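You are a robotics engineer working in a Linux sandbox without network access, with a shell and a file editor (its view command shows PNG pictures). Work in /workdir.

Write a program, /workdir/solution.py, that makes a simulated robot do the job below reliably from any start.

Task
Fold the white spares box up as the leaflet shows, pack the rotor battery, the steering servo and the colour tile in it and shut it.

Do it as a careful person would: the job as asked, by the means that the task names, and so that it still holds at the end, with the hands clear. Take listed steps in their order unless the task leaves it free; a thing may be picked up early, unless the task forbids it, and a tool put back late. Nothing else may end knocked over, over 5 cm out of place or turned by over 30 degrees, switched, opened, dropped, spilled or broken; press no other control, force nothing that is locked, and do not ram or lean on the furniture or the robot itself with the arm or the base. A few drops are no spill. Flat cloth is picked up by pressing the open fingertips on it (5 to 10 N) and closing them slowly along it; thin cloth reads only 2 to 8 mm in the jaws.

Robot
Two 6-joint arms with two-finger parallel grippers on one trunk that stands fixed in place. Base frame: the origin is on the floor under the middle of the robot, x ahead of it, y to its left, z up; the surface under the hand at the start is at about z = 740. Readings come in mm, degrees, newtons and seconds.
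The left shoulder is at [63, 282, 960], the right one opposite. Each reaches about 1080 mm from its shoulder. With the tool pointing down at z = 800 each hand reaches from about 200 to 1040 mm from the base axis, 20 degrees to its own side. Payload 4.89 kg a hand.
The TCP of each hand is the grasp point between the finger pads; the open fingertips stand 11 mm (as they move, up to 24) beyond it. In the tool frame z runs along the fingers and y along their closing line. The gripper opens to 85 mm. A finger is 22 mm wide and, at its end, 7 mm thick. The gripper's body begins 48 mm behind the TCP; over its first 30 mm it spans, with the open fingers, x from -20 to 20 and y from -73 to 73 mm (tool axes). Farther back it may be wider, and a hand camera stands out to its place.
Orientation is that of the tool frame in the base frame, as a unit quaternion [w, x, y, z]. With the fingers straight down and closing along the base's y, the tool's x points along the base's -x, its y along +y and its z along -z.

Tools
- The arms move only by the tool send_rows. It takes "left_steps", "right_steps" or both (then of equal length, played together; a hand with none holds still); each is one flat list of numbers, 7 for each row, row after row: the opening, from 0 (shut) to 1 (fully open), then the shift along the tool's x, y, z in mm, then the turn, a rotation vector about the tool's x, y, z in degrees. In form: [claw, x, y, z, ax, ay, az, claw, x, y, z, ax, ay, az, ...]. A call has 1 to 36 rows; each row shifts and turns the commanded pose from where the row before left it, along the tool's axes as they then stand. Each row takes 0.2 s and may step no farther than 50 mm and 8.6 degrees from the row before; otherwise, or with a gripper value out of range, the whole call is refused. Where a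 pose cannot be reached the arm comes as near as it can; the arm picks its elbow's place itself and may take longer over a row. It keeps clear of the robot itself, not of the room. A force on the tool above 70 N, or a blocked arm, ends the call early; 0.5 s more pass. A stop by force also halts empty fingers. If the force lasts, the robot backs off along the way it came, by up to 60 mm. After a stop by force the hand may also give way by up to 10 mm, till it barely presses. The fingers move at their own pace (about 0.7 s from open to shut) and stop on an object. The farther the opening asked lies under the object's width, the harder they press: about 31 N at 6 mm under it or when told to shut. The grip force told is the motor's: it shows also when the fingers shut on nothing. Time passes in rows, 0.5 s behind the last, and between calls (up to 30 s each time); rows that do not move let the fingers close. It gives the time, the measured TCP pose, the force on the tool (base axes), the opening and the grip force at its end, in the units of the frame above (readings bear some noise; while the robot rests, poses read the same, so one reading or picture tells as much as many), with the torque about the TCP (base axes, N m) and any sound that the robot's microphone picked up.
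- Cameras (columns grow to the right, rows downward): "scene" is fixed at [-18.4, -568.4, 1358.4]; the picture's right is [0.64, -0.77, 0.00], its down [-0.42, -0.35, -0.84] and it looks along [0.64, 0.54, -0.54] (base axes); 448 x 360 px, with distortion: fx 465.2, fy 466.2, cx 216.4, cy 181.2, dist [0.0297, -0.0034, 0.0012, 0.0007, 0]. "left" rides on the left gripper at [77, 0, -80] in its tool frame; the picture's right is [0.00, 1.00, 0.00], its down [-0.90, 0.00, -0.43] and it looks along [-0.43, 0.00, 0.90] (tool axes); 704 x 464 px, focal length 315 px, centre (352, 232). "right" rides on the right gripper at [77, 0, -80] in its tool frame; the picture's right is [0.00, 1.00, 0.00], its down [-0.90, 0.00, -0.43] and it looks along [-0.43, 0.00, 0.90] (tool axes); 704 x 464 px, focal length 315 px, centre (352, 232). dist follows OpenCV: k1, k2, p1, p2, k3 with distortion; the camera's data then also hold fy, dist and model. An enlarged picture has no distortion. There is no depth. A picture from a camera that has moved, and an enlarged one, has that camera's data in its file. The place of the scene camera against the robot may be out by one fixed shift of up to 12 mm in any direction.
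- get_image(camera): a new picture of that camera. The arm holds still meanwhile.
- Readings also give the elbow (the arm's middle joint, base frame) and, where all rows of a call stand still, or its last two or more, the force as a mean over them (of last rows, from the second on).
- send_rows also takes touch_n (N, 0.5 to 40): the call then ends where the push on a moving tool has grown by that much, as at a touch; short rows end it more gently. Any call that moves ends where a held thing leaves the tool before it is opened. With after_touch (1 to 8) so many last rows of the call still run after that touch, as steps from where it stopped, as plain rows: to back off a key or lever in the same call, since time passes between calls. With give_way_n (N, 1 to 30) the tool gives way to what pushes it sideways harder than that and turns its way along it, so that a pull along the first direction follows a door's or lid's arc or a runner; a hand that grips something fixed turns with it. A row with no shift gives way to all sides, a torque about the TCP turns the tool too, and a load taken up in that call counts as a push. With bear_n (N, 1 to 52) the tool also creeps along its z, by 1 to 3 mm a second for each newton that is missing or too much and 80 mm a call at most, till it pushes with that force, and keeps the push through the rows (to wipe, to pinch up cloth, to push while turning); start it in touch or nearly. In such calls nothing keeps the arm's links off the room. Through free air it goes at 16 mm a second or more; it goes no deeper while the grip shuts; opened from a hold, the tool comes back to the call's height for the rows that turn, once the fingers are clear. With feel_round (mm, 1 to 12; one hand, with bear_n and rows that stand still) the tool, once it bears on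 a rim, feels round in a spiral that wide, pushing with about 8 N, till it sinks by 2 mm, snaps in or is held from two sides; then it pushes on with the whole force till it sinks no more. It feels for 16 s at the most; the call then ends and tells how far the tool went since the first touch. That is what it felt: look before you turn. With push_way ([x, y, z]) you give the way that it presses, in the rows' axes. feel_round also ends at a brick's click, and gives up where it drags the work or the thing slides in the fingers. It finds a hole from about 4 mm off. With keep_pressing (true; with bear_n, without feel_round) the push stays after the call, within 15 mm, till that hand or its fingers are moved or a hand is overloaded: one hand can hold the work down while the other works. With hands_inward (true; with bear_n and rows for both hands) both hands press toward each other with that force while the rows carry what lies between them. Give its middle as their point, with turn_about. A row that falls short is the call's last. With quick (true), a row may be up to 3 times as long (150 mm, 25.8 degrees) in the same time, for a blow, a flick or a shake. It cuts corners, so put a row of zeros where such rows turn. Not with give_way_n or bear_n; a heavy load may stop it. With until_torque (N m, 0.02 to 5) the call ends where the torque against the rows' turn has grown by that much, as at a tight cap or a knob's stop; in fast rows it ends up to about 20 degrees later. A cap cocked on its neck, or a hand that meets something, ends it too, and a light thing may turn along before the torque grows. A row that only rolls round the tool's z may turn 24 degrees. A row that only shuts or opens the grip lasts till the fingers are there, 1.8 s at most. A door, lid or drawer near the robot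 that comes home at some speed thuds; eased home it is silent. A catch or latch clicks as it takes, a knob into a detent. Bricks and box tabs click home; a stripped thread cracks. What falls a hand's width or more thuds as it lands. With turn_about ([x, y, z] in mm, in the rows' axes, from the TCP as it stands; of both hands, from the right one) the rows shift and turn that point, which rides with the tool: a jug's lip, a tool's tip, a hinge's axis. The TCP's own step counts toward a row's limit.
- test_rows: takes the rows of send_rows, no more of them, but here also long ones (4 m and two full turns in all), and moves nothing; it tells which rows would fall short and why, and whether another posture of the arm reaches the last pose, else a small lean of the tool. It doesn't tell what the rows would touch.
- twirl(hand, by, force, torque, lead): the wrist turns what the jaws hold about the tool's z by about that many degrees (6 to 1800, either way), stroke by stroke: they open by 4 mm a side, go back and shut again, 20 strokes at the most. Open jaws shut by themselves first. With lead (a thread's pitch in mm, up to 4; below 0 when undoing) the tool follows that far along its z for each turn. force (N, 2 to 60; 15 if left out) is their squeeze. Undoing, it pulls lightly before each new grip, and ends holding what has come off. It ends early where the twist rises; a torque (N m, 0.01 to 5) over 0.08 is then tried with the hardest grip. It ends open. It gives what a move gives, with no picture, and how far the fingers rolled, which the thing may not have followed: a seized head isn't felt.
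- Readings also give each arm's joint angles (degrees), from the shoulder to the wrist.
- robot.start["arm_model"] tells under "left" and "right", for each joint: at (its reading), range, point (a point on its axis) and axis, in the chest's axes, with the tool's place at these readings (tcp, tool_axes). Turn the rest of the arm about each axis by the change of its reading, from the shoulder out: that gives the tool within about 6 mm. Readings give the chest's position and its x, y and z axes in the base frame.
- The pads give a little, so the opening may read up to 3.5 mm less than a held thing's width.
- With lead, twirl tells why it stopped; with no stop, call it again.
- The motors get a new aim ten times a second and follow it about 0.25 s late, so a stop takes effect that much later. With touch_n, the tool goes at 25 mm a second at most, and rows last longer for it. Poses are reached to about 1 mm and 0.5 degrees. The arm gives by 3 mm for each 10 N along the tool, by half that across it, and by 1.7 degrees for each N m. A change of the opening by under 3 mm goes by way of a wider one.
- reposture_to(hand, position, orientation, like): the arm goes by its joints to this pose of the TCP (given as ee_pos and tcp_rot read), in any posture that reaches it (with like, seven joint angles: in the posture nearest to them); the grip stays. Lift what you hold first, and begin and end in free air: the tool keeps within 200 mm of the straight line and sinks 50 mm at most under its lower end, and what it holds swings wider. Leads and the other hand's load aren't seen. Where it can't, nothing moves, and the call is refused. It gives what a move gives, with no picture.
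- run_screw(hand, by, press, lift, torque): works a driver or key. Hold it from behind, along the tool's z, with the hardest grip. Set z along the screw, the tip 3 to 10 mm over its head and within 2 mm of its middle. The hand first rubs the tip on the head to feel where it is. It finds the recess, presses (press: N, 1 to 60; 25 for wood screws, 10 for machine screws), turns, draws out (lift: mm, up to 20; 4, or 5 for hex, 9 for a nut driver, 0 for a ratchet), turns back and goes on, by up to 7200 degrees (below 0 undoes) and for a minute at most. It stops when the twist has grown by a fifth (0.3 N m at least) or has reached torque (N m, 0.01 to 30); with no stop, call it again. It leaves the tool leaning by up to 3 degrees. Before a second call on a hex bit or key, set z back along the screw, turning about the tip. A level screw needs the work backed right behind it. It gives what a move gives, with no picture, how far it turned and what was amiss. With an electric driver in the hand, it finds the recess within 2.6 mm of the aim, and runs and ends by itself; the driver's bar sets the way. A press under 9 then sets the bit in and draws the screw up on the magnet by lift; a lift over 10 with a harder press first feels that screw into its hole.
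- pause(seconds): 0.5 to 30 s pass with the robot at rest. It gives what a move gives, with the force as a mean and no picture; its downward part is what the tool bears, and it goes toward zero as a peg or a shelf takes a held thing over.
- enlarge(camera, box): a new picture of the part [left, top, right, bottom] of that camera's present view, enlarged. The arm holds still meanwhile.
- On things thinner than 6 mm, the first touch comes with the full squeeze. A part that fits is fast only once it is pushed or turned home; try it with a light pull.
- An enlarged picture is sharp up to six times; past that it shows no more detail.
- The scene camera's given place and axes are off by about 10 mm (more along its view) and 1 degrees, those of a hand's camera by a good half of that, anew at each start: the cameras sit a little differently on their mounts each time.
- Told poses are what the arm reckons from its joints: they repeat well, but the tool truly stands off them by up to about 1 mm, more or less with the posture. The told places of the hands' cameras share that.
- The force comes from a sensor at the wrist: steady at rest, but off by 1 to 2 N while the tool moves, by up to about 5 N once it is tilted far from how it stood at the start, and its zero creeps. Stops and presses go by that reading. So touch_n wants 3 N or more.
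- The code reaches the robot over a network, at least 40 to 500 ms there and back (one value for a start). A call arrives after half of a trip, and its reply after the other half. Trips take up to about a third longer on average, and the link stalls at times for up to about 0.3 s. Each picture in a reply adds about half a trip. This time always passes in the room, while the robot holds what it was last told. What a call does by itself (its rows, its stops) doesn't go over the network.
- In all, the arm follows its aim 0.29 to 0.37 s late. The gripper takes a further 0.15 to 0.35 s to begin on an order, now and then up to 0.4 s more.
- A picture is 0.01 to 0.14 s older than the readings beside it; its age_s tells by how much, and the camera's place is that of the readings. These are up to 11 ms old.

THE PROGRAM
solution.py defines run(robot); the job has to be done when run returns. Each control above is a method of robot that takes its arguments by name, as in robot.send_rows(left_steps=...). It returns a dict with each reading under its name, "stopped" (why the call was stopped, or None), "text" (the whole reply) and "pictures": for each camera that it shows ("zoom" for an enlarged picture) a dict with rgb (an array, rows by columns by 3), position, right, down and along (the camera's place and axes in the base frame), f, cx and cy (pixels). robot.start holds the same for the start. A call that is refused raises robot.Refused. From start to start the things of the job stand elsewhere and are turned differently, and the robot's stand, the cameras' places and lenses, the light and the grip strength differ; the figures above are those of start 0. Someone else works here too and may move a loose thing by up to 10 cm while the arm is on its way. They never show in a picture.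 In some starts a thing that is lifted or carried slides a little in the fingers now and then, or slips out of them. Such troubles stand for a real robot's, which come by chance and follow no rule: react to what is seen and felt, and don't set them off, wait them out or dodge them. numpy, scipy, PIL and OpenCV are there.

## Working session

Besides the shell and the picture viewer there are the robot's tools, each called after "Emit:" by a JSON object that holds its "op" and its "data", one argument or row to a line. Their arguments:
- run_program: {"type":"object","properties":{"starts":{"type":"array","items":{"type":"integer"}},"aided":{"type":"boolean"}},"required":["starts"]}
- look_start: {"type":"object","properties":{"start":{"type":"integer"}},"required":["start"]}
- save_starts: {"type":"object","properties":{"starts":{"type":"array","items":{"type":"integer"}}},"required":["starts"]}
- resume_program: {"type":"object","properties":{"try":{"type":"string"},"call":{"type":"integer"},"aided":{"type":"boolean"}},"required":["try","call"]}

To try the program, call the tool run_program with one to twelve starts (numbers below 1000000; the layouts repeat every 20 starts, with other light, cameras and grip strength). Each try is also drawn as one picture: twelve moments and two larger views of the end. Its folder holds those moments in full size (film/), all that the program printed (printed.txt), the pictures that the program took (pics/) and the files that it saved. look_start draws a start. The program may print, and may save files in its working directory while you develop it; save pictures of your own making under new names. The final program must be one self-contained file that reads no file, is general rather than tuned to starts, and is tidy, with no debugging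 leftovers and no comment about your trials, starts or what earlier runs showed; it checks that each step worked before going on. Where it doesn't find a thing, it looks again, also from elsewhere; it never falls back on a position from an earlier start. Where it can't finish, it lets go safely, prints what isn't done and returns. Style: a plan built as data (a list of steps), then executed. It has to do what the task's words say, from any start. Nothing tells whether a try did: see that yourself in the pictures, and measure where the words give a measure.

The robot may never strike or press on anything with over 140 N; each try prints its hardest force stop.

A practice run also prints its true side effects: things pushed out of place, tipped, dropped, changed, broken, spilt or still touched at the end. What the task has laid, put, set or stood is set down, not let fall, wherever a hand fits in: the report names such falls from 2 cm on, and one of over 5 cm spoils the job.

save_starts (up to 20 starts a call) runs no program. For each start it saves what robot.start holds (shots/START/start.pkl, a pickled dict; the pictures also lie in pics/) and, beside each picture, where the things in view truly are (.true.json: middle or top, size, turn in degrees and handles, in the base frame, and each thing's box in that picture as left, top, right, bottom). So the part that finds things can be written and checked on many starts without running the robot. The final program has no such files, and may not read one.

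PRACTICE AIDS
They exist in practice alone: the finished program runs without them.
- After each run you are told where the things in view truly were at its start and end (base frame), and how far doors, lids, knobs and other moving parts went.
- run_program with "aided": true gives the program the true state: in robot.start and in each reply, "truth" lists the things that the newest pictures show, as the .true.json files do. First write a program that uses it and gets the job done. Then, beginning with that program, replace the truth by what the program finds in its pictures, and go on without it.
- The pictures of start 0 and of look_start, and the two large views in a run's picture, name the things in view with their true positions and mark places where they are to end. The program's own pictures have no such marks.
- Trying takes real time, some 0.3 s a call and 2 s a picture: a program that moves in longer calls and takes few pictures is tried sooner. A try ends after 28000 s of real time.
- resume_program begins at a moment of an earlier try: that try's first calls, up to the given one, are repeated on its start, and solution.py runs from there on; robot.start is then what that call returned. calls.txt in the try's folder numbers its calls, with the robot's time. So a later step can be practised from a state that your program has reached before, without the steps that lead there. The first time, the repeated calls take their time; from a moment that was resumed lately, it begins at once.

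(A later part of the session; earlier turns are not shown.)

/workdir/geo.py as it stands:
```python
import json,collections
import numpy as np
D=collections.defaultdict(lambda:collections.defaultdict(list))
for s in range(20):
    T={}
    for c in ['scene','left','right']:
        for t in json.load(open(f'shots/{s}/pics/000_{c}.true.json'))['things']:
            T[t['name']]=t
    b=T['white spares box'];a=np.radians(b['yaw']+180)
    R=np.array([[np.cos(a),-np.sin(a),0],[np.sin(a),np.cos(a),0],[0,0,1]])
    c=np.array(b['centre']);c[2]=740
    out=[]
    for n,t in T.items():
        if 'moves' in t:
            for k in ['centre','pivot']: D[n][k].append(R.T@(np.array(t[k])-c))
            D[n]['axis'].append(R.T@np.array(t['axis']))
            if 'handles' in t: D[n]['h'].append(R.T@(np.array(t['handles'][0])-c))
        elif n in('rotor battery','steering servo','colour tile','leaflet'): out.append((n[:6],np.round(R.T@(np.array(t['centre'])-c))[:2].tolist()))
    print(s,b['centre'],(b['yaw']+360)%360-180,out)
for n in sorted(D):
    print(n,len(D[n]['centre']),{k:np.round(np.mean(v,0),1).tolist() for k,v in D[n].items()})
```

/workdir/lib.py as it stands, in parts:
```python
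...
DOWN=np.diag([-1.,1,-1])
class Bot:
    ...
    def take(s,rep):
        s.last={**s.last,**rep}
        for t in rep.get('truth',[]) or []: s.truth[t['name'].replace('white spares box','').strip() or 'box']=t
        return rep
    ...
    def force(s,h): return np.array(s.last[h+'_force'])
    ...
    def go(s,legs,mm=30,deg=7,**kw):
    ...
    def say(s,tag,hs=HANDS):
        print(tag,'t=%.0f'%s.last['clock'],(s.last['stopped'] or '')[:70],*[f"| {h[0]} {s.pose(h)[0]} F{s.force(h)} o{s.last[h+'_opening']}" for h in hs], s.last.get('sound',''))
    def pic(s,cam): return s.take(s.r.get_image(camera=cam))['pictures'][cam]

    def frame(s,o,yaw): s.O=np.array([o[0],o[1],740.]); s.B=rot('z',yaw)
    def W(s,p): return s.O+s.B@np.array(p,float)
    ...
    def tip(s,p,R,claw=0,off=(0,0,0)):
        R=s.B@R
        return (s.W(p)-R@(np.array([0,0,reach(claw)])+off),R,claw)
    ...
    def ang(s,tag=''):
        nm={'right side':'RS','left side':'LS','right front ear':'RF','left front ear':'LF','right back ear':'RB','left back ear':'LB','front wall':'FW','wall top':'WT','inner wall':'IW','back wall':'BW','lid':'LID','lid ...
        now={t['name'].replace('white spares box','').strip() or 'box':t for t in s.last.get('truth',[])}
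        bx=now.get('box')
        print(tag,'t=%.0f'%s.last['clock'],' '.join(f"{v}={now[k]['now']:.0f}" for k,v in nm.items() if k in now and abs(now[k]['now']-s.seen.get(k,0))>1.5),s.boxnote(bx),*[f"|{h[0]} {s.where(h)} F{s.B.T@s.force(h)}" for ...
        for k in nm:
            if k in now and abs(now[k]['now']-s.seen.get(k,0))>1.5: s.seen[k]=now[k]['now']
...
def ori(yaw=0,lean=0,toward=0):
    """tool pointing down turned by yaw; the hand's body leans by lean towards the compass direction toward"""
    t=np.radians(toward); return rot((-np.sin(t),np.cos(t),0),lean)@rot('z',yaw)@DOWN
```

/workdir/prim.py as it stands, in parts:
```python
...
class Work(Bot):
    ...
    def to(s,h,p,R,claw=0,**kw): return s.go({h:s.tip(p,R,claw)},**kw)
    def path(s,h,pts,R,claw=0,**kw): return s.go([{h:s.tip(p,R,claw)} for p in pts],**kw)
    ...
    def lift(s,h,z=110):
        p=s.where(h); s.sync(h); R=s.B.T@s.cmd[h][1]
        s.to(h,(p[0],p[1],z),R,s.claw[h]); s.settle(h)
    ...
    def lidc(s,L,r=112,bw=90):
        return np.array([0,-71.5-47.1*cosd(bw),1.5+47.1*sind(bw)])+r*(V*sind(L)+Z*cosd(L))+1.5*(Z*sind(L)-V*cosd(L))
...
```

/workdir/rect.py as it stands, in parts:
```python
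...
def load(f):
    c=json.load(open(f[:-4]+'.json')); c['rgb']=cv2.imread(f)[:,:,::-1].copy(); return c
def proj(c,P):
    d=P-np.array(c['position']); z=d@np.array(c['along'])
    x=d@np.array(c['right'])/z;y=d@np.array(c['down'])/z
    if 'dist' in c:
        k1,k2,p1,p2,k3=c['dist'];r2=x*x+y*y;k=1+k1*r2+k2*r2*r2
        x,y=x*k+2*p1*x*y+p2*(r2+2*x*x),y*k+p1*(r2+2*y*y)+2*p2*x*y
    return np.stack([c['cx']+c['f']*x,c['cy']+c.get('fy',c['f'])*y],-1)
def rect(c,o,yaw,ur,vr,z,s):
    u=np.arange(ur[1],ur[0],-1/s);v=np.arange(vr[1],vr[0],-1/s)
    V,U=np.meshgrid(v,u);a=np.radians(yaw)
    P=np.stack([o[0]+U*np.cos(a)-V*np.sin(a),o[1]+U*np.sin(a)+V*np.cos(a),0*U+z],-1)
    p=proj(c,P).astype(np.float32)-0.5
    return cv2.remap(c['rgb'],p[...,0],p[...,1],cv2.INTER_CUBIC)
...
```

View /workdir/runs/026_start3/film.png

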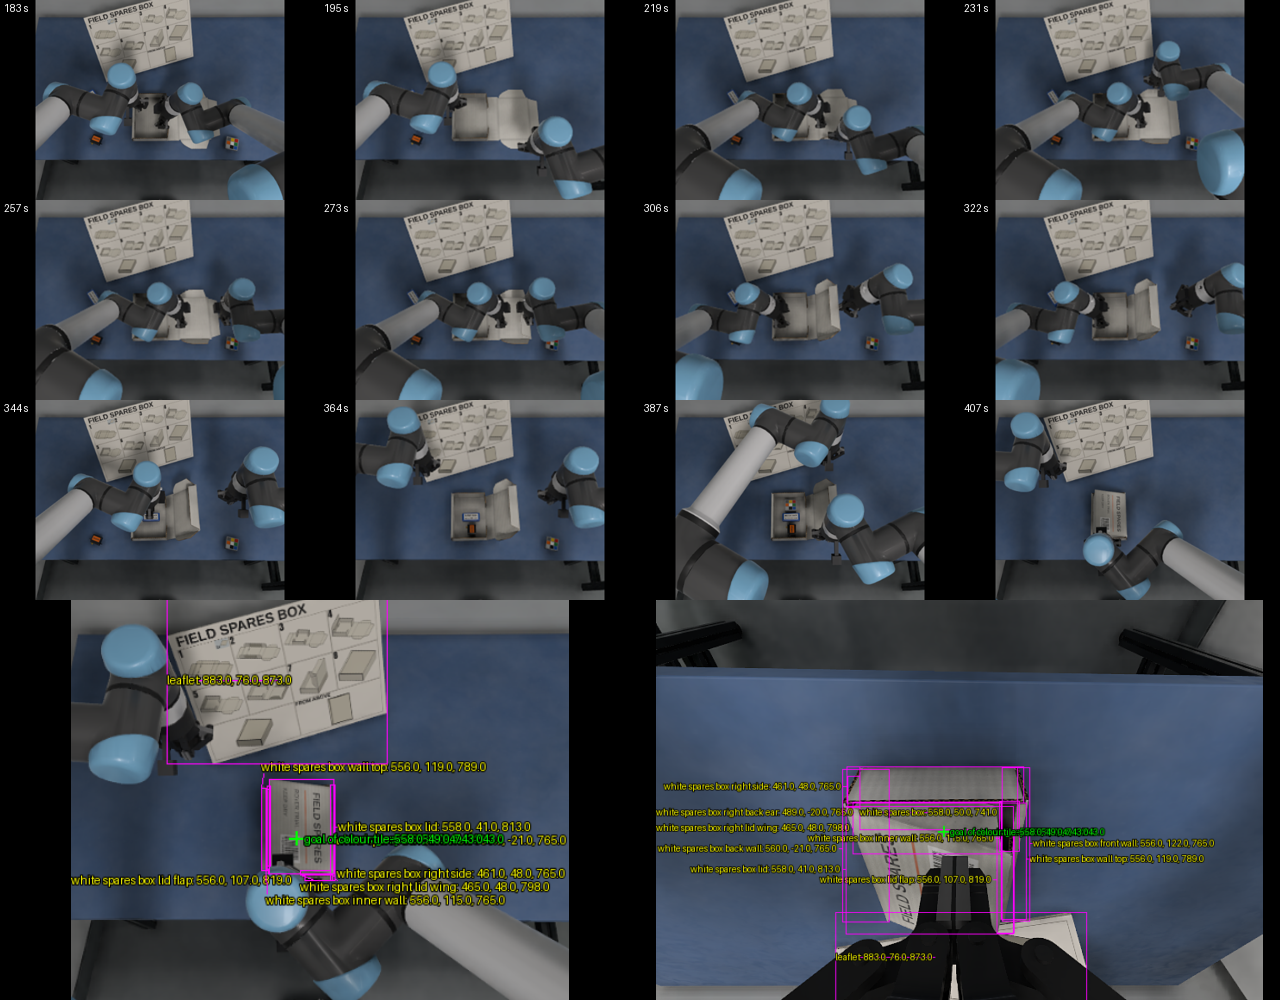

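```bash
cd /workdir && cat runs/026_start3/printed.txt; python3 geo.py; ls runs/026_start3/pics start0/pics
```

```text
  edge 1 -3.2 15.5 [-143.4 -202.6    0.1] -0.0
first t=213 RS=91 LS=91 RB=81 LB=82 WT=90 IW=90 RW=29 box[   0.    0.    2. -179.    0.] |r [-137.1 -203.8   18.6] F[-14.3  -3.1   1.8] 
second t=215 RW=9  |r [-149.2 -202.8    0.4] F[-0.2  0.6  0. ] 
over t=219 RW=91  |r [-103.4 -202.9   31.3] F[-4.2 -0.1  2.1] 
held t=220   |r [-103.3 -202.9   31.3] F[-4.3 -0.1  1.9] 
rest t=222 RW=48  |r [-121.2 -203.6   98.8] F[-0.4  0.1 -0.6] 
  edge 3 -5.4 15.3 [ 141.4 -203.     0.9] -0.3
first t=237 LW=35  |r [ 134.9 -203.2   22.1] F[10.6 -1.8  1.9] 
second t=238 LW=13  |r [ 147.3 -202.3   -0.1] F[-0.3  0.3  0.1] 
over t=243 LW=93  |r [ 102.6 -202.4   32.7] F[3.6 0.6 1.3] 
held t=244   |r [ 102.5 -202.4   32.6] F[3.4 0.7 1.3] 
rest t=247 LW=49  |r [ 120.8 -202.7   98.5] F[-0.7 -0.2 -0.5] 
  edge 2 -5.4 15.6 [   0.8 -302.    -0.1] -0.3
first t=260 FL=33  |r [   0.7 -295.6   21. ] F[  0.4 -16.7   4.4] 
second t=262 FL=11  |r [   0.8 -307.4    0.1] F[-0.4 -0.1 -0.1] 
over t=268 FL=169  |r [   0.8 -233.4    8.4] F[ 1.1 -0.6  3. ] 
held t=273   |r [   0.8 -233.4    8.2] F[ 1.  -0.3  2.5] 
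rest t=278 FL=100  |r [   0.7 -280.2   98.9] F[-0.7  0.1 -0.6] 
hold t=287 FW=89  |r [  -1.  -280.3   98.9] F[-0.8 -0.1 -0.2] 
  edge 0 -2.5 9.0 [  -0.9 -263.9   -0.3] -0.2
first t=296 RB=84 LB=85 BW=36 LID=18  |r [  -1.  -199.1  136.4] F[ 0.6 -1.8 -1. ] 
second t=299 RB=82 LB=83 BW=8 LID=2  |r [  -0.6 -278.3   69.8] F[-0.7  0.1 -0.2] 
under t=301   |r [  -0.3 -269.6    6.5] F[-0.3 -0.4 -0.5] 
  b t=302 BW=15 LID=5  |r [  -0.8 -248.9   44.6] F[-0.6 -0.8 -1.1] 
  b t=304 BW=25 LID=12  |r [  -1.2 -225.5   86.3] F[ 0.1 -2.2 -1. ] 
  b t=306 RB=85 LB=85 BW=38 LID=17  |r [  -0.8 -189.4  119. ] F[-0.1 -2.1 -0.8] 
  b t=307 RB=87 LB=87 BW=55  |r [  -1.4 -145.6  138.2] F[-0.7 -2.2 -0.7] 
  b t=309 BW=72 LID=14  |r [  -1.1 -103.2  138.1] F[-0.2 -1.9 -0.5] 
  b t=310 RB=89 LB=89 BW=81  |r [ -1.3 -83.9 133.4] F[-0.5 -1.4 -0.4] 
lid t=311 BW=90 LID=21  |r [ -1.2 -50.  128.5] F[-0.7 -2.9 -1. ] 
rest t=321 RB=86 LB=86 BW=45 LID=8  |r [  -1.  -239.6  119.7] F[-0.1 -0.6 -0.7] 
rotor battery 34.8 5.823898416363932 [-0.1 -3.  13. ]
steering servo 42.0 6.100853727617391 [-53.1  -1.8  13. ]
packed t=387  box[   0.1    5.     1.  -179.     0. ] |r [-140.1 -130.2  219.8] F[-0.1 -0.5 -0.6] 
beside t=390   |l [ 142.9 -150.5  113.5] F[ 0.2 -0.4  0.4] |r [-143.6 -150.5  113.6] F[0.1 0.2 0.4] 
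pinched t=392 BW=43 RW=88 LW=90  |l [ 103.3 -145.2  116.8] F[ 5.6 -0.8  0.1] |r [-104.  -146.2  116.9] F[-5.5  0.   0.7] 
(88, 21) t=396 RB=89 LB=89 BW=87 LID=20 RW=91 LW=93  |l [102.5 -22.5 127.2] F[4.8 0.9 1.7] |r [-103.2  -22.6  125.8] F[-4.2 -1.1  1.4] 
(90, 44) t=398 LID=40  |l [102.4   7.9  97.8] F[ 4.9 -0.4  1.5] |r [-103.     8.3   97.3] F[-4.  -0.3  1.7] 
(90, 55) t=399 LID=52  |l [102.4  16.7  81.6] F[ 3.5 -0.4  1.1] |r [-103.2   16.5   80.9] F[-3.8  0.8  1.4] 
(90, 64) t=400 LID=61  |l [102.6  21.1  67.7] F[ 3.3 -0.5  1.5] |r [-103.2   20.7   66.8] F[-3.5  0.9  1.7] 
(90, 71) t=402 LID=68  |l [102.5  23.1  56.3] F[ 3.6 -0.1  1.7] |r [-103.    22.6   55.4] F[-3.8  0.3  1. ] 
released t=404 RW=87 LW=87  |l [121.4  22.8  59.9] F[-0.4  0.2  0. ] |r [-121.9   22.5   60.1] F[ 0.2 -0.   0.1] 
up t=405   |l [126.2  22.7 135. ] F[ 0.   0.  -0.2] |r [-127.7   22.6  135. ] F[0.  0.1 0. ] 
left away t=407 BW=90  |l [ 99.  200.6 200.1] F[-0.5 -0.4  0.2] |r [-127.8   22.9  135.1] F[-0.1  0.  -0.1] 
0 [482.0, 30.0, 741.0] 23.0 [('rotor ', [170.0, 224.0]), ('steeri', [231.0, 126.0]), ('colour', [-56.0, -435.0])]
1 [425.0, 19.0, 741.0] 16.0 [('rotor ', [-12.0, 264.0]), ('steeri', [88.0, 227.0]), ('colour', [-69.0, -419.0]), ('leafle', [310.0, -59.0])]
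2 [527.0, 102.0, 741.0] -5.0 [('rotor ', [46.0, 223.0]), ('steeri', [68.0, 344.0]), ('colour', [125.0, -368.0])]
3 [553.0, 44.0, 741.0] 1.0 [('rotor ', [97.0, 246.0]), ('steeri', [-90.0, 225.0]), ('colour', [-112.0, -331.0])]
4 [466.0, -17.0, 741.0] 3.0 [('rotor ', [30.0, 360.0]), ('steeri', [-10.0, 250.0]), ('colour', [-139.0, -287.0]), ('leafle', [291.0, 71.0])]
5 [575.0, -45.0, 741.0] 30.0 [('rotor ', [178.0, 263.0]), ('steeri', [221.0, 154.0]), ('colour', [-37.0, -407.0])]
6 [518.0, 137.0, 741.0] 11.0 [('rotor ', [17.0, 245.0]), ('steeri', [91.0, 260.0]), ('colour', [-58.0, -364.0])]
7 [409.0, 69.0, 741.0] -5.0 [('rotor ', [-64.0, 258.0]), ('steeri', [83.0, 220.0]), ('colour', [69.0, -399.0]), ('leafle', [364.0, 77.0])]
8 [461.0, 31.0, 741.0] -2.0 [('rotor ', [47.0, 216.0]), ('steeri', [118.0, 308.0]), ('colour', [45.0, -377.0]), ('leafle', [332.0, -76.0])]
9 [592.0, 107.0, 741.0] 1.0 [('rotor ', [-15.0, 229.0]), ('steeri', [-103.0, 222.0]), ('colour', [53.0, -343.0]), ('leafle', [261.0, -168.0])]
10 [551.0, 3.0, 741.0] -26.0 [('rotor ', [-124.0, 257.0]), ('steeri', [-50.0, 390.0]), ('colour', [223.0, -305.0])]
11 [495.0, -23.0, 741.0] -2.0 [('rotor ', [-123.0, 293.0]), ('steeri', [8.0, 242.0]), ('colour', [-77.0, -356.0]), ('leafle', [245.0, 55.0])]
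12 [524.0, -39.0, 741.0] -7.0 [('rotor ', [-61.0, 305.0]), ('steeri', [40.0, 295.0]), ('colour', [83.0, -402.0]), ('leafle', [331.0, 38.0])]
13 [515.0, 92.0, 741.0] -16.0 [('rotor ', [-131.0, 292.0]), ('steeri', [32.0, 372.0]), ('colour', [104.0, -354.0]), ('leafle', [288.0, 1.0])]
14 [436.0, -12.0, 741.0] -3.0 [('rotor ', [158.0, 294.0]), ('steeri', [28.0, 263.0]), ('colour', [223.0, -319.0])]
15 [415.0, 31.0, 741.0] -6.0 [('rotor ', [-67.0, 298.0]), ('steeri', [227.0, 200.0]), ('colour', [7.0, -382.0]), ('leafle', [337.0, -87.0])]
16 [506.0, 48.0, 741.0] 10.0 [('rotor ', [108.0, 333.0]), ('steeri', [156.0, 243.0]), ('colour', [-55.0, -353.0]), ('leafle', [287.0, 13.0])]
17 [461.0, 46.0, 741.0] -17.0 [('rotor ', [-47.0, 247.0]), ('steeri', [68.0, 238.0]), ('colour', [121.0, -361.0])]
18 [421.0, 99.0, 741.0] -3.0 [('rotor ', [47.0, 273.0]), ('steeri', [-92.0, 250.0]), ('colour', [143.0, -370.0]), ('leafle', [383.0, 13.0])]
19 [560.0, 117.0, 741.0] 8.0 [('rotor ', [-17.0, 252.0]), ('steeri', [42.0, 361.0]), ('colour', [-127.0, -352.0])]
white spares box back wall 20 {'centre': [0.1, -95.3, 1.0], 'pivot': [-0.0, -71.6, 1.0], 'axis': [-1.0, -0.0, 0.0]}
white spares box front wall 12 {'centre': [-0.1, 95.2, 1.0], 'pivot': [-0.2, 71.5, 1.0], 'axis': [1.0, 0.0, 0.0]}
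white spares box inner wall 15 {'centre': [-0.1, 148.5, 1.0], 'pivot': [-0.1, 125.4, 1.0], 'axis': [1.0, 0.0, 0.0], 'h': [-0.2, 163.7, 1.0]}
white spares box left back ear 18 {'centre': [119.8, -94.6, 1.0], 'pivot': [120.8, -68.2, 1.0], 'axis': [-1.0, -0.0, 0.0], 'h': [110.4, -114.8, 1.0]}
white spares box left front ear 12 {'centre': [119.8, 97.4, 1.0], 'pivot': [120.5, 68.4, 1.0], 'axis': [1.0, 0.0, 0.0], 'h': [110.3, 120.3, 1.0]}
white spares box left lid wing 20 {'centre': [109.7, -188.1, 1.0], 'pivot': [92.0, -185.5, 1.0], 'axis': [0.0, -1.0, 0.0], 'h': [122.9, -198.9, 1.0]}
white spares box left side 16 {'centre': [120.1, 0.1, 1.0], 'pivot': [96.5, -0.0, 1.0], 'axis': [0.0, -1.0, 0.0]}
white spares box lid 20 {'centre': [0.1, -185.4, 1.0], 'pivot': [0.0, -118.7, 1.0], 'axis': [-1.0, -0.0, 0.0]}
white spares box lid flap 20 {'centre': [0.0, -270.7, 1.0], 'pivot': [0.1, -251.7, 1.0], 'axis': [-1.0, -0.0, 0.0], 'h': [0.0, -282.6, 1.0]}
white spares box right back ear 14 {'centre': [-119.8, -94.9, 1.0], 'pivot': [-120.7, -68.4, 1.0], 'axis': [-1.0, -0.0, 0.0], 'h': [-115.6, -114.9, 1.0]}
white spares box right front ear 4 {'centre': [-120.2, 97.6, 1.0], 'pivot': [-121.0, 68.4, 1.0], 'axis': [1.0, 0.0, 0.0], 'h': [-115.8, 120.1, 1.0]}
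white spares box right lid wing 16 {'centre': [-109.8, -188.3, 1.0], 'pivot': [-92.1, -185.5, 1.0], 'axis': [-0.0, 1.0, 0.0], 'h': [-123.0, -199.1, 1.0]}
white spares box right side 5 {'centre': [-120.1, -0.3, 1.0], 'pivot': [-96.5, -0.3, 1.0], 'axis': [-0.0, 1.0, 0.0]}
white spares box wall top 15 {'centre': [-0.1, 122.2, 1.0], 'pivot': [0.0, 118.6, 1.0], 'axis': [1.0, 0.0, 0.0]}
runs/026_start3/pics:
121_scene.json
121_scene.png
122_right.json
122_right.png
186_scene.json
186_scene.png
187_left.json
187_left.png
194_scene.json
194_scene.png
195_left.json
195_left.png
206_right.json
206_right.png
216_scene.json
216_scene.png
217_right.json
217_right.png
228_right.json
228_right.png

start0/pics:
000_left.json
000_left.png
000_right.json
000_right.png
000_scene.json
000_scene.png
```

```bash
cd /workdir && cat > e.py <<'EOF'
def run(robot):
    b=Work(robot); b.frame((558,49.5),1.3); b.claw={'left':0,'right':0}; b.show=['right']
    b.pic('scene'); b.ang('start')
    R=ori(90)
    P=lambda L,r=118: b.lidc(L,r)+11*V*0-Z*0
    def pt(L): 
        return b.lidc(L,112)-11*V
    b.go([{'right':b.tip((-60,20,160),ori(0))},{'right':b.tip(pt(68)+Z*40,R)}]); b.pic('right')
    for L in (66,70,73,76,79,82,85,88,90,91,92):
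        b.to('right',pt(L),R,mm=3); b.ang(f'L{L}')
        if np.linalg.norm(b.force('right'))>25: break
    b.lift('right',140); b.pic('right'); b.ang('free')
    b.take(robot.pause(seconds=30)); b.pic('right'); b.ang('30s')
    b.take(robot.pause(seconds=30)); b.pic('right'); b.ang('60s')
    for n,t in b.truth.items():
        if 'now' in t: print(n,t)
EOF
cat lib.py prim.py e.py > solution.py
```

```text
(no output)
```

Emit:
{"op": "resume_program", "data": {
  "try": "026_start3",
  "call": 186,
  "aided": true
}}

```text
start 3: the program ran to its end; ended at 489 s after 20 calls; force stops 0; side effects: none; picture: runs/027_start3/film.png
truly, at the start (base frame, mm): white spares box middle [553.0, 44.0, 741.0], turned -179.0 degrees; rotor battery middle [646.0, 292.0, 750.0], turned 35.0 degrees; white spares box inside top [553.0, 42.0, 743.0], turned -179.0 degrees; steering servo middle [459.0, 267.0, 750.0], turned 69.0 degrees; colour tile middle [447.0, -289.0, 749.0], turned 167.0 degrees; white spares box left lid wing middle [665.0, -143.0, 741.0], turned to 0.0 degrees (shut 90.0, open 0.0); white spares box lid flap middle [556.0, -227.0, 741.0], turned to 0.0 degrees (shut 90.0, open 0.0); white spares box lid middle [555.0, -142.0, 741.0], turned to -0.0 degrees (shut 90.0, open 0.0); white spares box left back ear middle [674.0, -50.0, 741.0], turned to 0.0 degrees (shut 90.0, open 0.0); white spares box inner wall middle [551.0, 192.0, 741.0], turned to 0.0 degrees (shut 90.0, open 0.0); white spares box wall top middle [551.0, 166.0, 741.0], turned to -0.0 degrees (shut 90.0, open 0.0); white spares box back wall middle [554.0, -52.0, 741.0], turned to -0.0 degrees (shut 90.0, open 0.0); white spares box front wall middle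 [552.0, 139.0, 741.0], turned to -0.0 degrees (shut 90.0, open 0.0); white spares box right lid wing middle [445.0, -146.0, 741.0], turned to 0.0 degrees (shut 90.0, open 0.0); white spares box right front ear middle [432.0, 140.0, 741.0], turned to -0.0 degrees (shut 90.0, open 0.0); white spares box left front ear middle [672.0, 142.0, 741.0], turned to -0.0 degrees (shut 90.0, open 0.0)
truly, at the end (base frame, mm): white spares box middle [558.0, 50.0, 741.0], turned -179.0 degrees; white spares box inside top [558.0, 49.0, 743.0], turned -179.0 degrees; white spares box lid middle [558.0, 46.0, 787.0], turned to 90.9 degrees (shut 90.0, open 0.0); white spares box wall top middle [556.0, 119.0, 789.0], turned to 89.4 degrees (shut 90.0, open 0.0); white spares box lid flap middle [556.0, 108.0, 766.0], turned to 99.2 degrees (shut 90.0, open 0.0); white spares box inner wall middle [556.0, 115.0, 765.0], turned to 89.8 degrees (shut 90.0, open 0.0); white spares box front wall middle [556.0, 122.0, 765.0], turned to 89.4 degrees (shut 90.0, open 0.0); white spares box left lid wing middle [651.0, 51.0, 769.0], turned to 87.6 degrees (shut 90.0, open 0.0); white spares box right lid wing middle [465.0, 46.0, 769.0], turned to 87.6 degrees (shut 90.0, open 0.0); white spares box back wall middle [560.0, -21.0, 765.0], turned to 90.5 degrees (shut 90.0, open 0.0); white spares box left side middle [655.0, 53.0, 765.0], turned to 89.3 degrees (shut 90.0, open 0.0); white spares box right side middle [461.0, 48.0, 765.0], turned to 89.3 degrees (shut 90.0, open 0.0); white spares box left back ear middle [630.0, -16.0, 765.0], turned to 90.0 degrees (shut 90.0, open 0.0); white spares box right back ear middle [489.0, -20.0, 765.0], turned to 90.0 degrees (shut 90.0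, open 0.0); leaflet middle [883.0, 76.0, 873.0], turned -72.0 degrees
truly, parts that move: white spares box left lid wing turns from 90 (shut) to 0 (open) degrees: 0 at the start, 0 to 92.8 on the way, 87.6 at the end; white spares box lid flap turns from 90 (shut) to 0 (open) degrees: 0 at the start, 0 to 169.2 on the way, 99.2 at the end; white spares box lid turns from 90 (shut) to 0 (open) degrees: -0 at the start, -0 to 90.9 on the way, 90.9 at the end; white spares box left back ear turns from 90 (shut) to 0 (open) degrees: 0 at the start, 0 to 90.1 on the way, 90 at the end; white spares box inner wall turns from 90 (shut) to 0 (open) degrees: 0 at the start, 0 to 89.8 on the way, 89.8 at the end; white spares box wall top turns from 90 (shut) to 0 (open) degrees: -0 at the start, -0 to 89.6 on the way, 89.4 at the end; white spares box back wall turns from 90 (shut) to 0 (open) degrees: -0 at the start, -0.2 to 90.5 on the way, 90.5 at the end; white spares box front wall turns from 90 (shut) to 0 (open) degrees: -0 at the start, -0 to 89.4 on the way, 89.4 at the end
56.0, 756.0]], 'moves': 'turns', 'axis': [0.03, -1.0, 0.02], 'pivot': [466.0, 43.0, 787.0], 'now': 87.6, 'shut_open': [90.0, 0.0]}
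right side {'name': 'white spares box right side', 'centre': [461.0, 48.0, 765.0], 'moves': 'turns', 'axis': [-0.03, 1.0, 0.0], 'pivot': [461.0, 48.0, 741.0], 'now': 89.3, 'shut_open': [90.0, 0.0]}
lid flap {'name': 'white spares box lid flap', 'centre': [556.0, 108.0, 766.0], 'handles': [[557.0, 106.0, 755.0]], 'moves': 'turns', 'axis': [-1.0, -0.03, 0.0], 'pivot': [556.0, 112.0, 785.0], 'now': 99.2, 'shut_open': [90.0, 0.0]}
lid {'name': 'white spares box lid', 'centre': [558.0, 46.0, 787.0], 'moves': 'turns', 'axis': [-1.0, -0.03, 0.0], 'pivot': [560.0, -21.0, 788.0], 'now': 90.9, 'shut_open': [90.0, 0.0]}
right back ear {'name': 'white spares box right back ear', 'centre': [489.0, -20.0, 765.0], 'handles': [[509.0, -19.0, 761.0]], 'moves': 'turns', 'axis': [-0.01, 0.0, 1.0], 'pivot': [463.0, -20.0, 766.0], 'now': 90.0, 'shut_open': [90.0, 0.0]}
wall top {'name': 'white spares box wall top', 'centre': [556.0, 119.0, 789.0], 'moves': 'turns', 'axis': [1.0, 0.03, 0.0], 'pivot': [556.0, 122.0, 788.0], 'now': 89.4, 'shut_open': [90.0, 0.0]}
inner wall {'name': 'white spares box inner wall', 'centre': [556.0, 115.0, 765.0], 'handles': [[556.0, 115.0, 750.0]], 'moves': 'turns', 'axis': [1.0, 0.03, 0.0], 'pivot': [556.0, 116.0, 789.0], 'now': 89.8, 'shut_open': [90.0, 0.0]}
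front wall {'name': 'white spares box front wall', 'centre': [556.0, 122.0, 765.0], 'moves': 'turns', 'axis': [1.0, 0.03, 0.0], 'pivot': [556.0, 122.0, 741.0], 'now': 89.4, 'shut_open': [90.0, 0.0]}
back wall {'name': 'white spares box back wall', 'centre': [560.0, -21.0, 765.0], 'moves': 'turns', 'axis': [-1.0, -0.03, 0.0], 'pivot': [560.0, -21.0, 741.0], 'now': 90.5, 'shut_open': [90.0, 0.0]}
left lid wing {'name': 'white spares box left lid wing', 'centre': [651.0, 51.0, 769.0], 'handles': [[651.0, 61.0, 756.0]], 'moves': 'turns', 'axis': [-0.03, 1.0, -0.02], 'pivot': [650.0, 48.0, 787.0], 'now': 87.6, 'shut_open': [90.0, 0.0]}
left back ear {'name': 'white spares box left back ear', 'centre': [630.0, -16.0, 765.0], 'handles': [[610.0, -17.0, 756.0]], 'moves': 'turns', 'axis': [-0.01, 0.0, -1.0], 'pivot': [656.0, -16.0, 766.0], 'now': 90.0, 'shut_open': [90.0, 0.0]}
left side {'name': 'white spares box left side', 'centre': [655.0, 53.0, 765.0], 'moves': 'turns', 'axis': [0.03, -1.0, 0.0], 'pivot': [654.0, 53.0, 741.0], 'now': 89.3, 'shut_open': [90.0, 0.0]}
```

```bash
cd /workdir && head -20 runs/027_start3/printed.txt; ls runs/027_start3/pics
```

```text
start t=407 RS=89 RB=90 LB=90 FW=89 WT=89 IW=90 BW=90 LID=68 FL=99 RW=87 LW=87 box[   0.     0.5    1.  -179.     0. ] |r [-127.8   17.3  135.2] F[-0.1 -0.1  0.3] 
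L66 t=415 LS=89  |r [ 0.6 17.9 94.7] F[-0.4 -0.3 -0.2] 
L70 t=416   |r [ 1. 21. 89.] F[-0.3 -0.5  2.2] 
L73 t=417 LID=72  |r [ 0.9 23.1 83.1] F[-0.  -1.6  1.8] 
L76 t=418 LID=75  |r [ 0.9 24.6 77.6] F[-0.4  0.2  2.2] 
L79 t=419 LID=78  |r [ 0.8 26.2 71.9] F[-0.5 -1.5  1.8] 
L82 t=420 LID=81  |r [ 0.7 27.4 65.6] F[-0.1 -1.3  1.6] 
L85 t=422 LID=84  |r [ 0.7 27.8 60.1] F[-0.2 -0.1  2.3] 
L88 t=423 LID=87  |r [ 0.8 28.4 53.7] F[-0.3  0.   1.9] 
L90 t=424 LID=89  |r [ 0.7 28.5 50.5] F[-0.6  0.   1.9] 
L91 t=425   |r [ 0.7 28.7 49. ] F[-0.5 -0.4  3. ] 
L92 t=426 LID=91  |r [ 0.7 28.4 47.4] F[-0.8 -0.6  4. ] 
resync right [-0.7 -0.6 -1.3]
free t=427   |r [  0.1  27.9 138.7] F[-0.5 -0.4 -0.5] 
30s t=458   |r [  0.2  28.  138.6] F[-0.5 -0.3 -0.5] 
60s t=489   |r [  0.2  28.  138.6] F[-0.6 -0.4 -0.6] 
right lid wing {'name': 'white spares box right lid wing', 'centre': [465.0, 46.0, 769.0], 'handles': [[464.0, 56.0, 756.0]], 'moves': 'turns', 'axis': [0.03, -1.0, 0.02], 'pivot': [466.0, 43.0, 787.0], 'now': 87.6, 'shut_open': [90.0, 0.0]}
right side {'name': 'white spares box right side', 'centre': [461.0, 48.0, 765.0], 'moves': 'turns', 'axis': [-0.03, 1.0, 0.0], 'pivot': [461.0, 48.0, 741.0], 'now': 89.3, 'shut_open': [90.0, 0.0]}
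lid flap {'name': 'white spares box lid flap', 'centre': [556.0, 108.0, 766.0], 'handles': [[557.0, 106.0, 755.0]], 'moves': 'turns', 'axis': [-1.0, -0.03, 0.0], 'pivot': [556.0, 112.0, 785.0], 'now': 99.2, 'shut_open': [90.0, 0.0]}
lid {'name': 'white spares box lid', 'centre': [558.0, 46.0, 787.0], 'moves': 'turns', 'axis': [-1.0, -0.03, 0.0], 'pivot': [560.0, -21.0, 788.0], 'now': 90.9, 'shut_open': [90.0, 0.0]}
232_right.json
232_right.png
233_scene.json
233_scene.png
235_right.json
235_right.png
248_right.json
248_right.png
251_right.json
251_right.png
254_right.json
254_right.png
```

View /workdir/runs/027_start3/film.png

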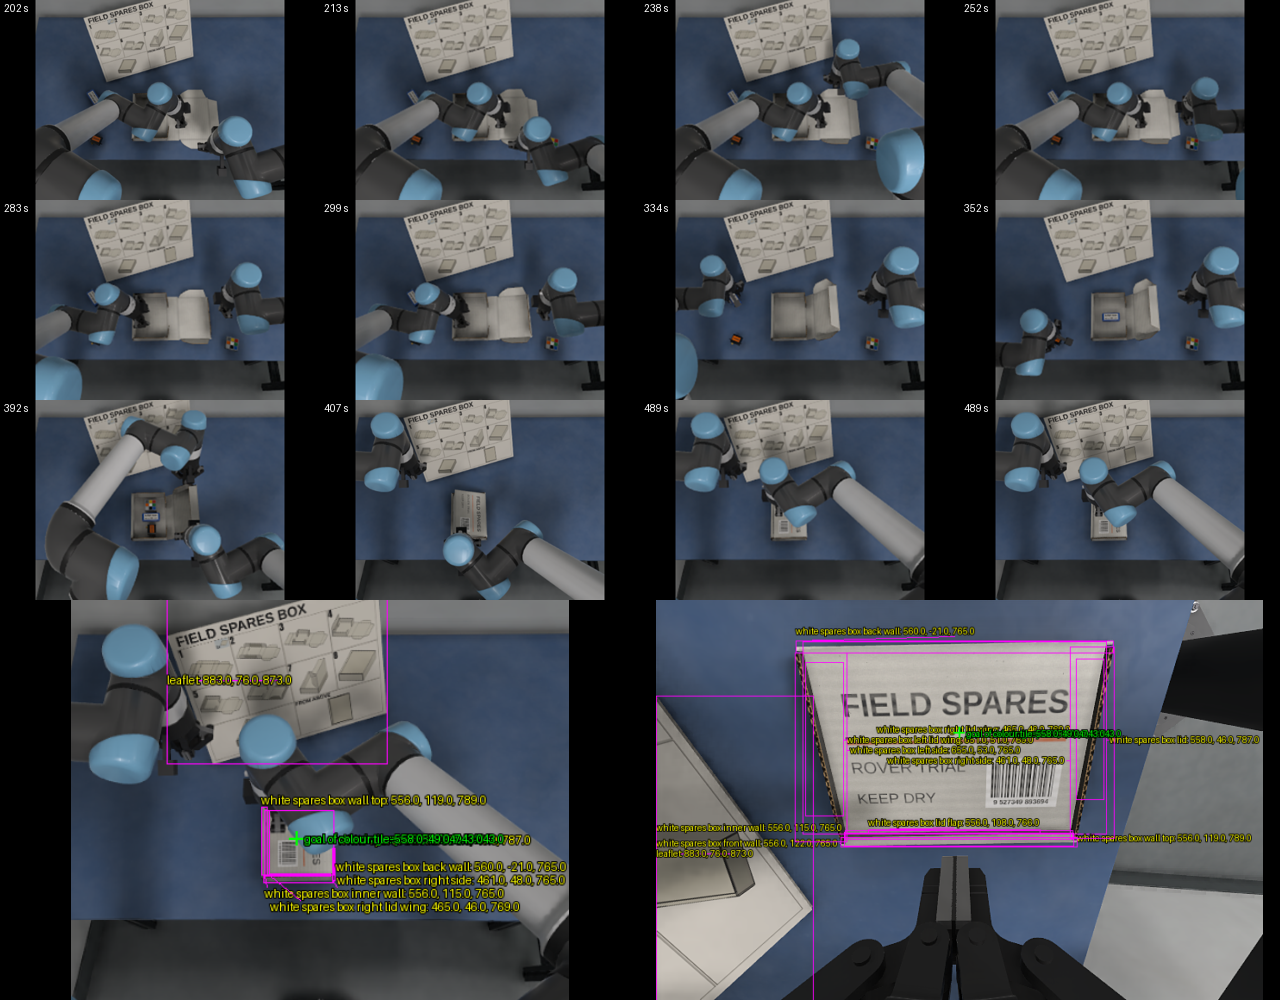

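```bash
cd /workdir
cat > v/top.py <<'EOF'
import sys; sys.path.insert(0,'.')
from rect import *
ims=[]
for s in range(20):
    c=load(f'shots/{s}/pics/000_scene.png')
    im=rect(c,(0,0),0,(150,1100),(-600,600),740,0.33).copy()
    for cam in('left','right'):
        d=load(f'shots/{s}/pics/000_{cam}.png'); p=d['position']
        cv2.circle(im,(int((600-p[1])*.33),int((1100-p[0])*.33)),3,(255,0,0),-1)
    cv2.putText(im,str(s),(5,20),0,.7,(255,255,0),2)
    for x in range(200,1100,100): cv2.line(im,(0,int((1100-x)*.33)),(8,int((1100-x)*.33)),(255,255,0))
    ims.append(im)
M=np.vstack([np.hstack(ims[i:i+4]) for i in range(0,20,4)])
cv2.imwrite('v/top.png',M[:,:,::-1])
EOF
python3 v/top.py
```

```text
(no output)
```

View /workdir/v/top.png

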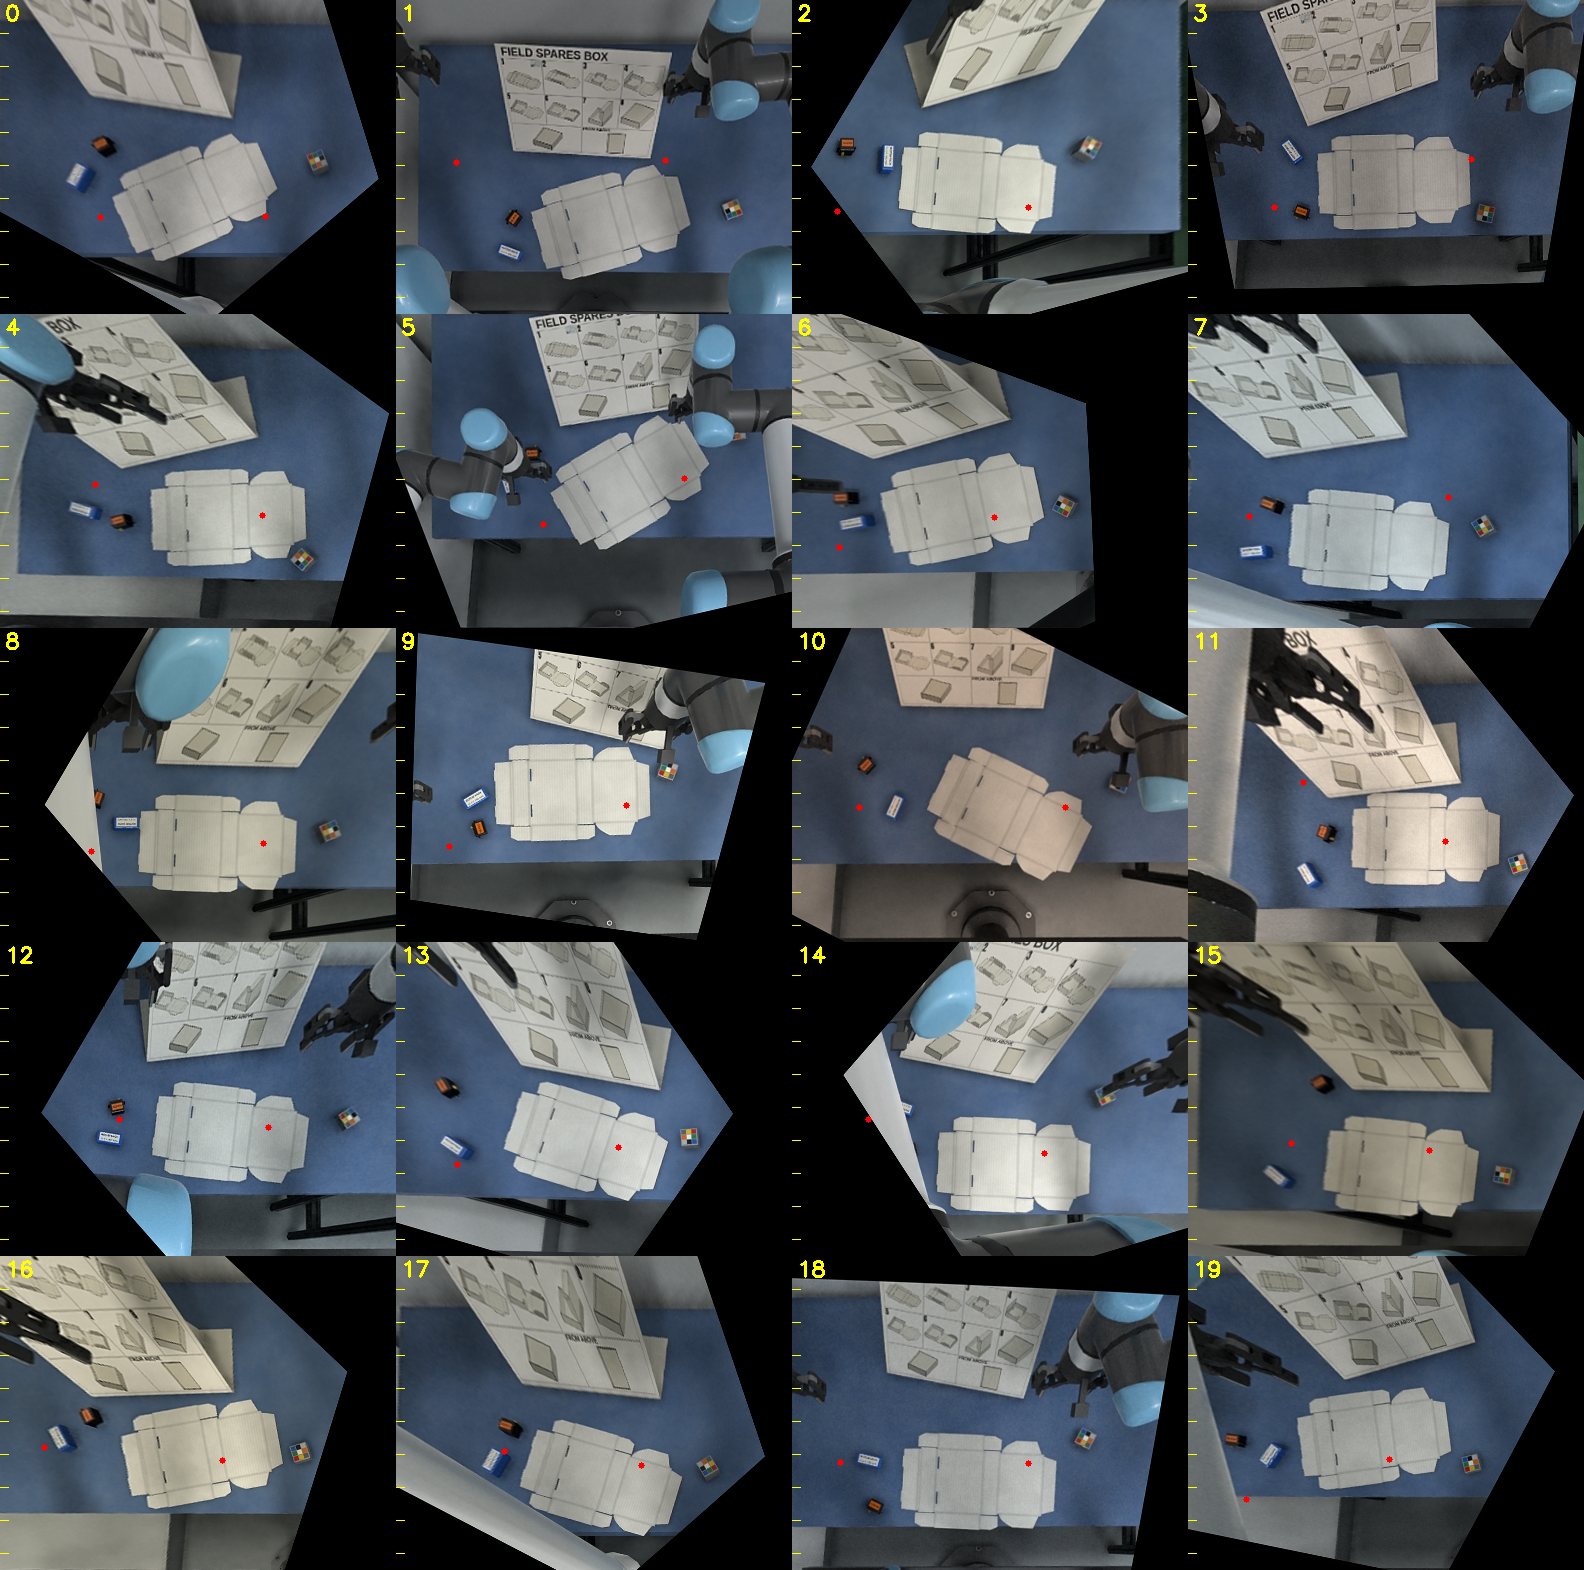

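```bash
cd /workdir && cat > e.py <<'EOF'
import time
def run(robot):
    b=Work(robot)
    t=b.truth['box']; b.frame(t['centre'],t['yaw']+180)
    def view(h,c,yaw):
        R=b.B@ori(yaw); return {h:(b.W(c)-R@np.array([77,0,-80.]),R,1)}
    def park(h): return {h:(np.array([480,b.O[1]+(350 if h=='left' else -400),1020.]),DOWN,1)}
    b.go({**park('left'),**park('right')},mm=45,deg=8.5)
    b.pic('scene')
    for h,vs in(('left',[((-110,170,360),0),((0,150,330),-90),((-100,-20,330),0),((0,-130,330),90),((-110,60,260),0)]),('right',[((-110,-260,360),0),((0,-270,330),90),((-100,-100,330),0),((0,40,330),-90),((-100,-170,260),0)])):
        for c,y in vs:
            b.go(view(h,c,y),mm=45,deg=8.5); b.pic(h); b.say(f'{h}{c}{y}',[h])
        for n in(('rotor battery','steering servo') if h=='left' else('colour tile',)):
            p=b.L(b.truth[n]['centre']); b.go(view(h,(p[0]-30,p[1],200),0),mm=45,deg=8.5); b.pic(h)
        b.go(park(h),mm=45,deg=8.5)
    b.pic('scene')
EOF
cat lib.py prim.py e.py > solution.py
```

```text
(no output)
```

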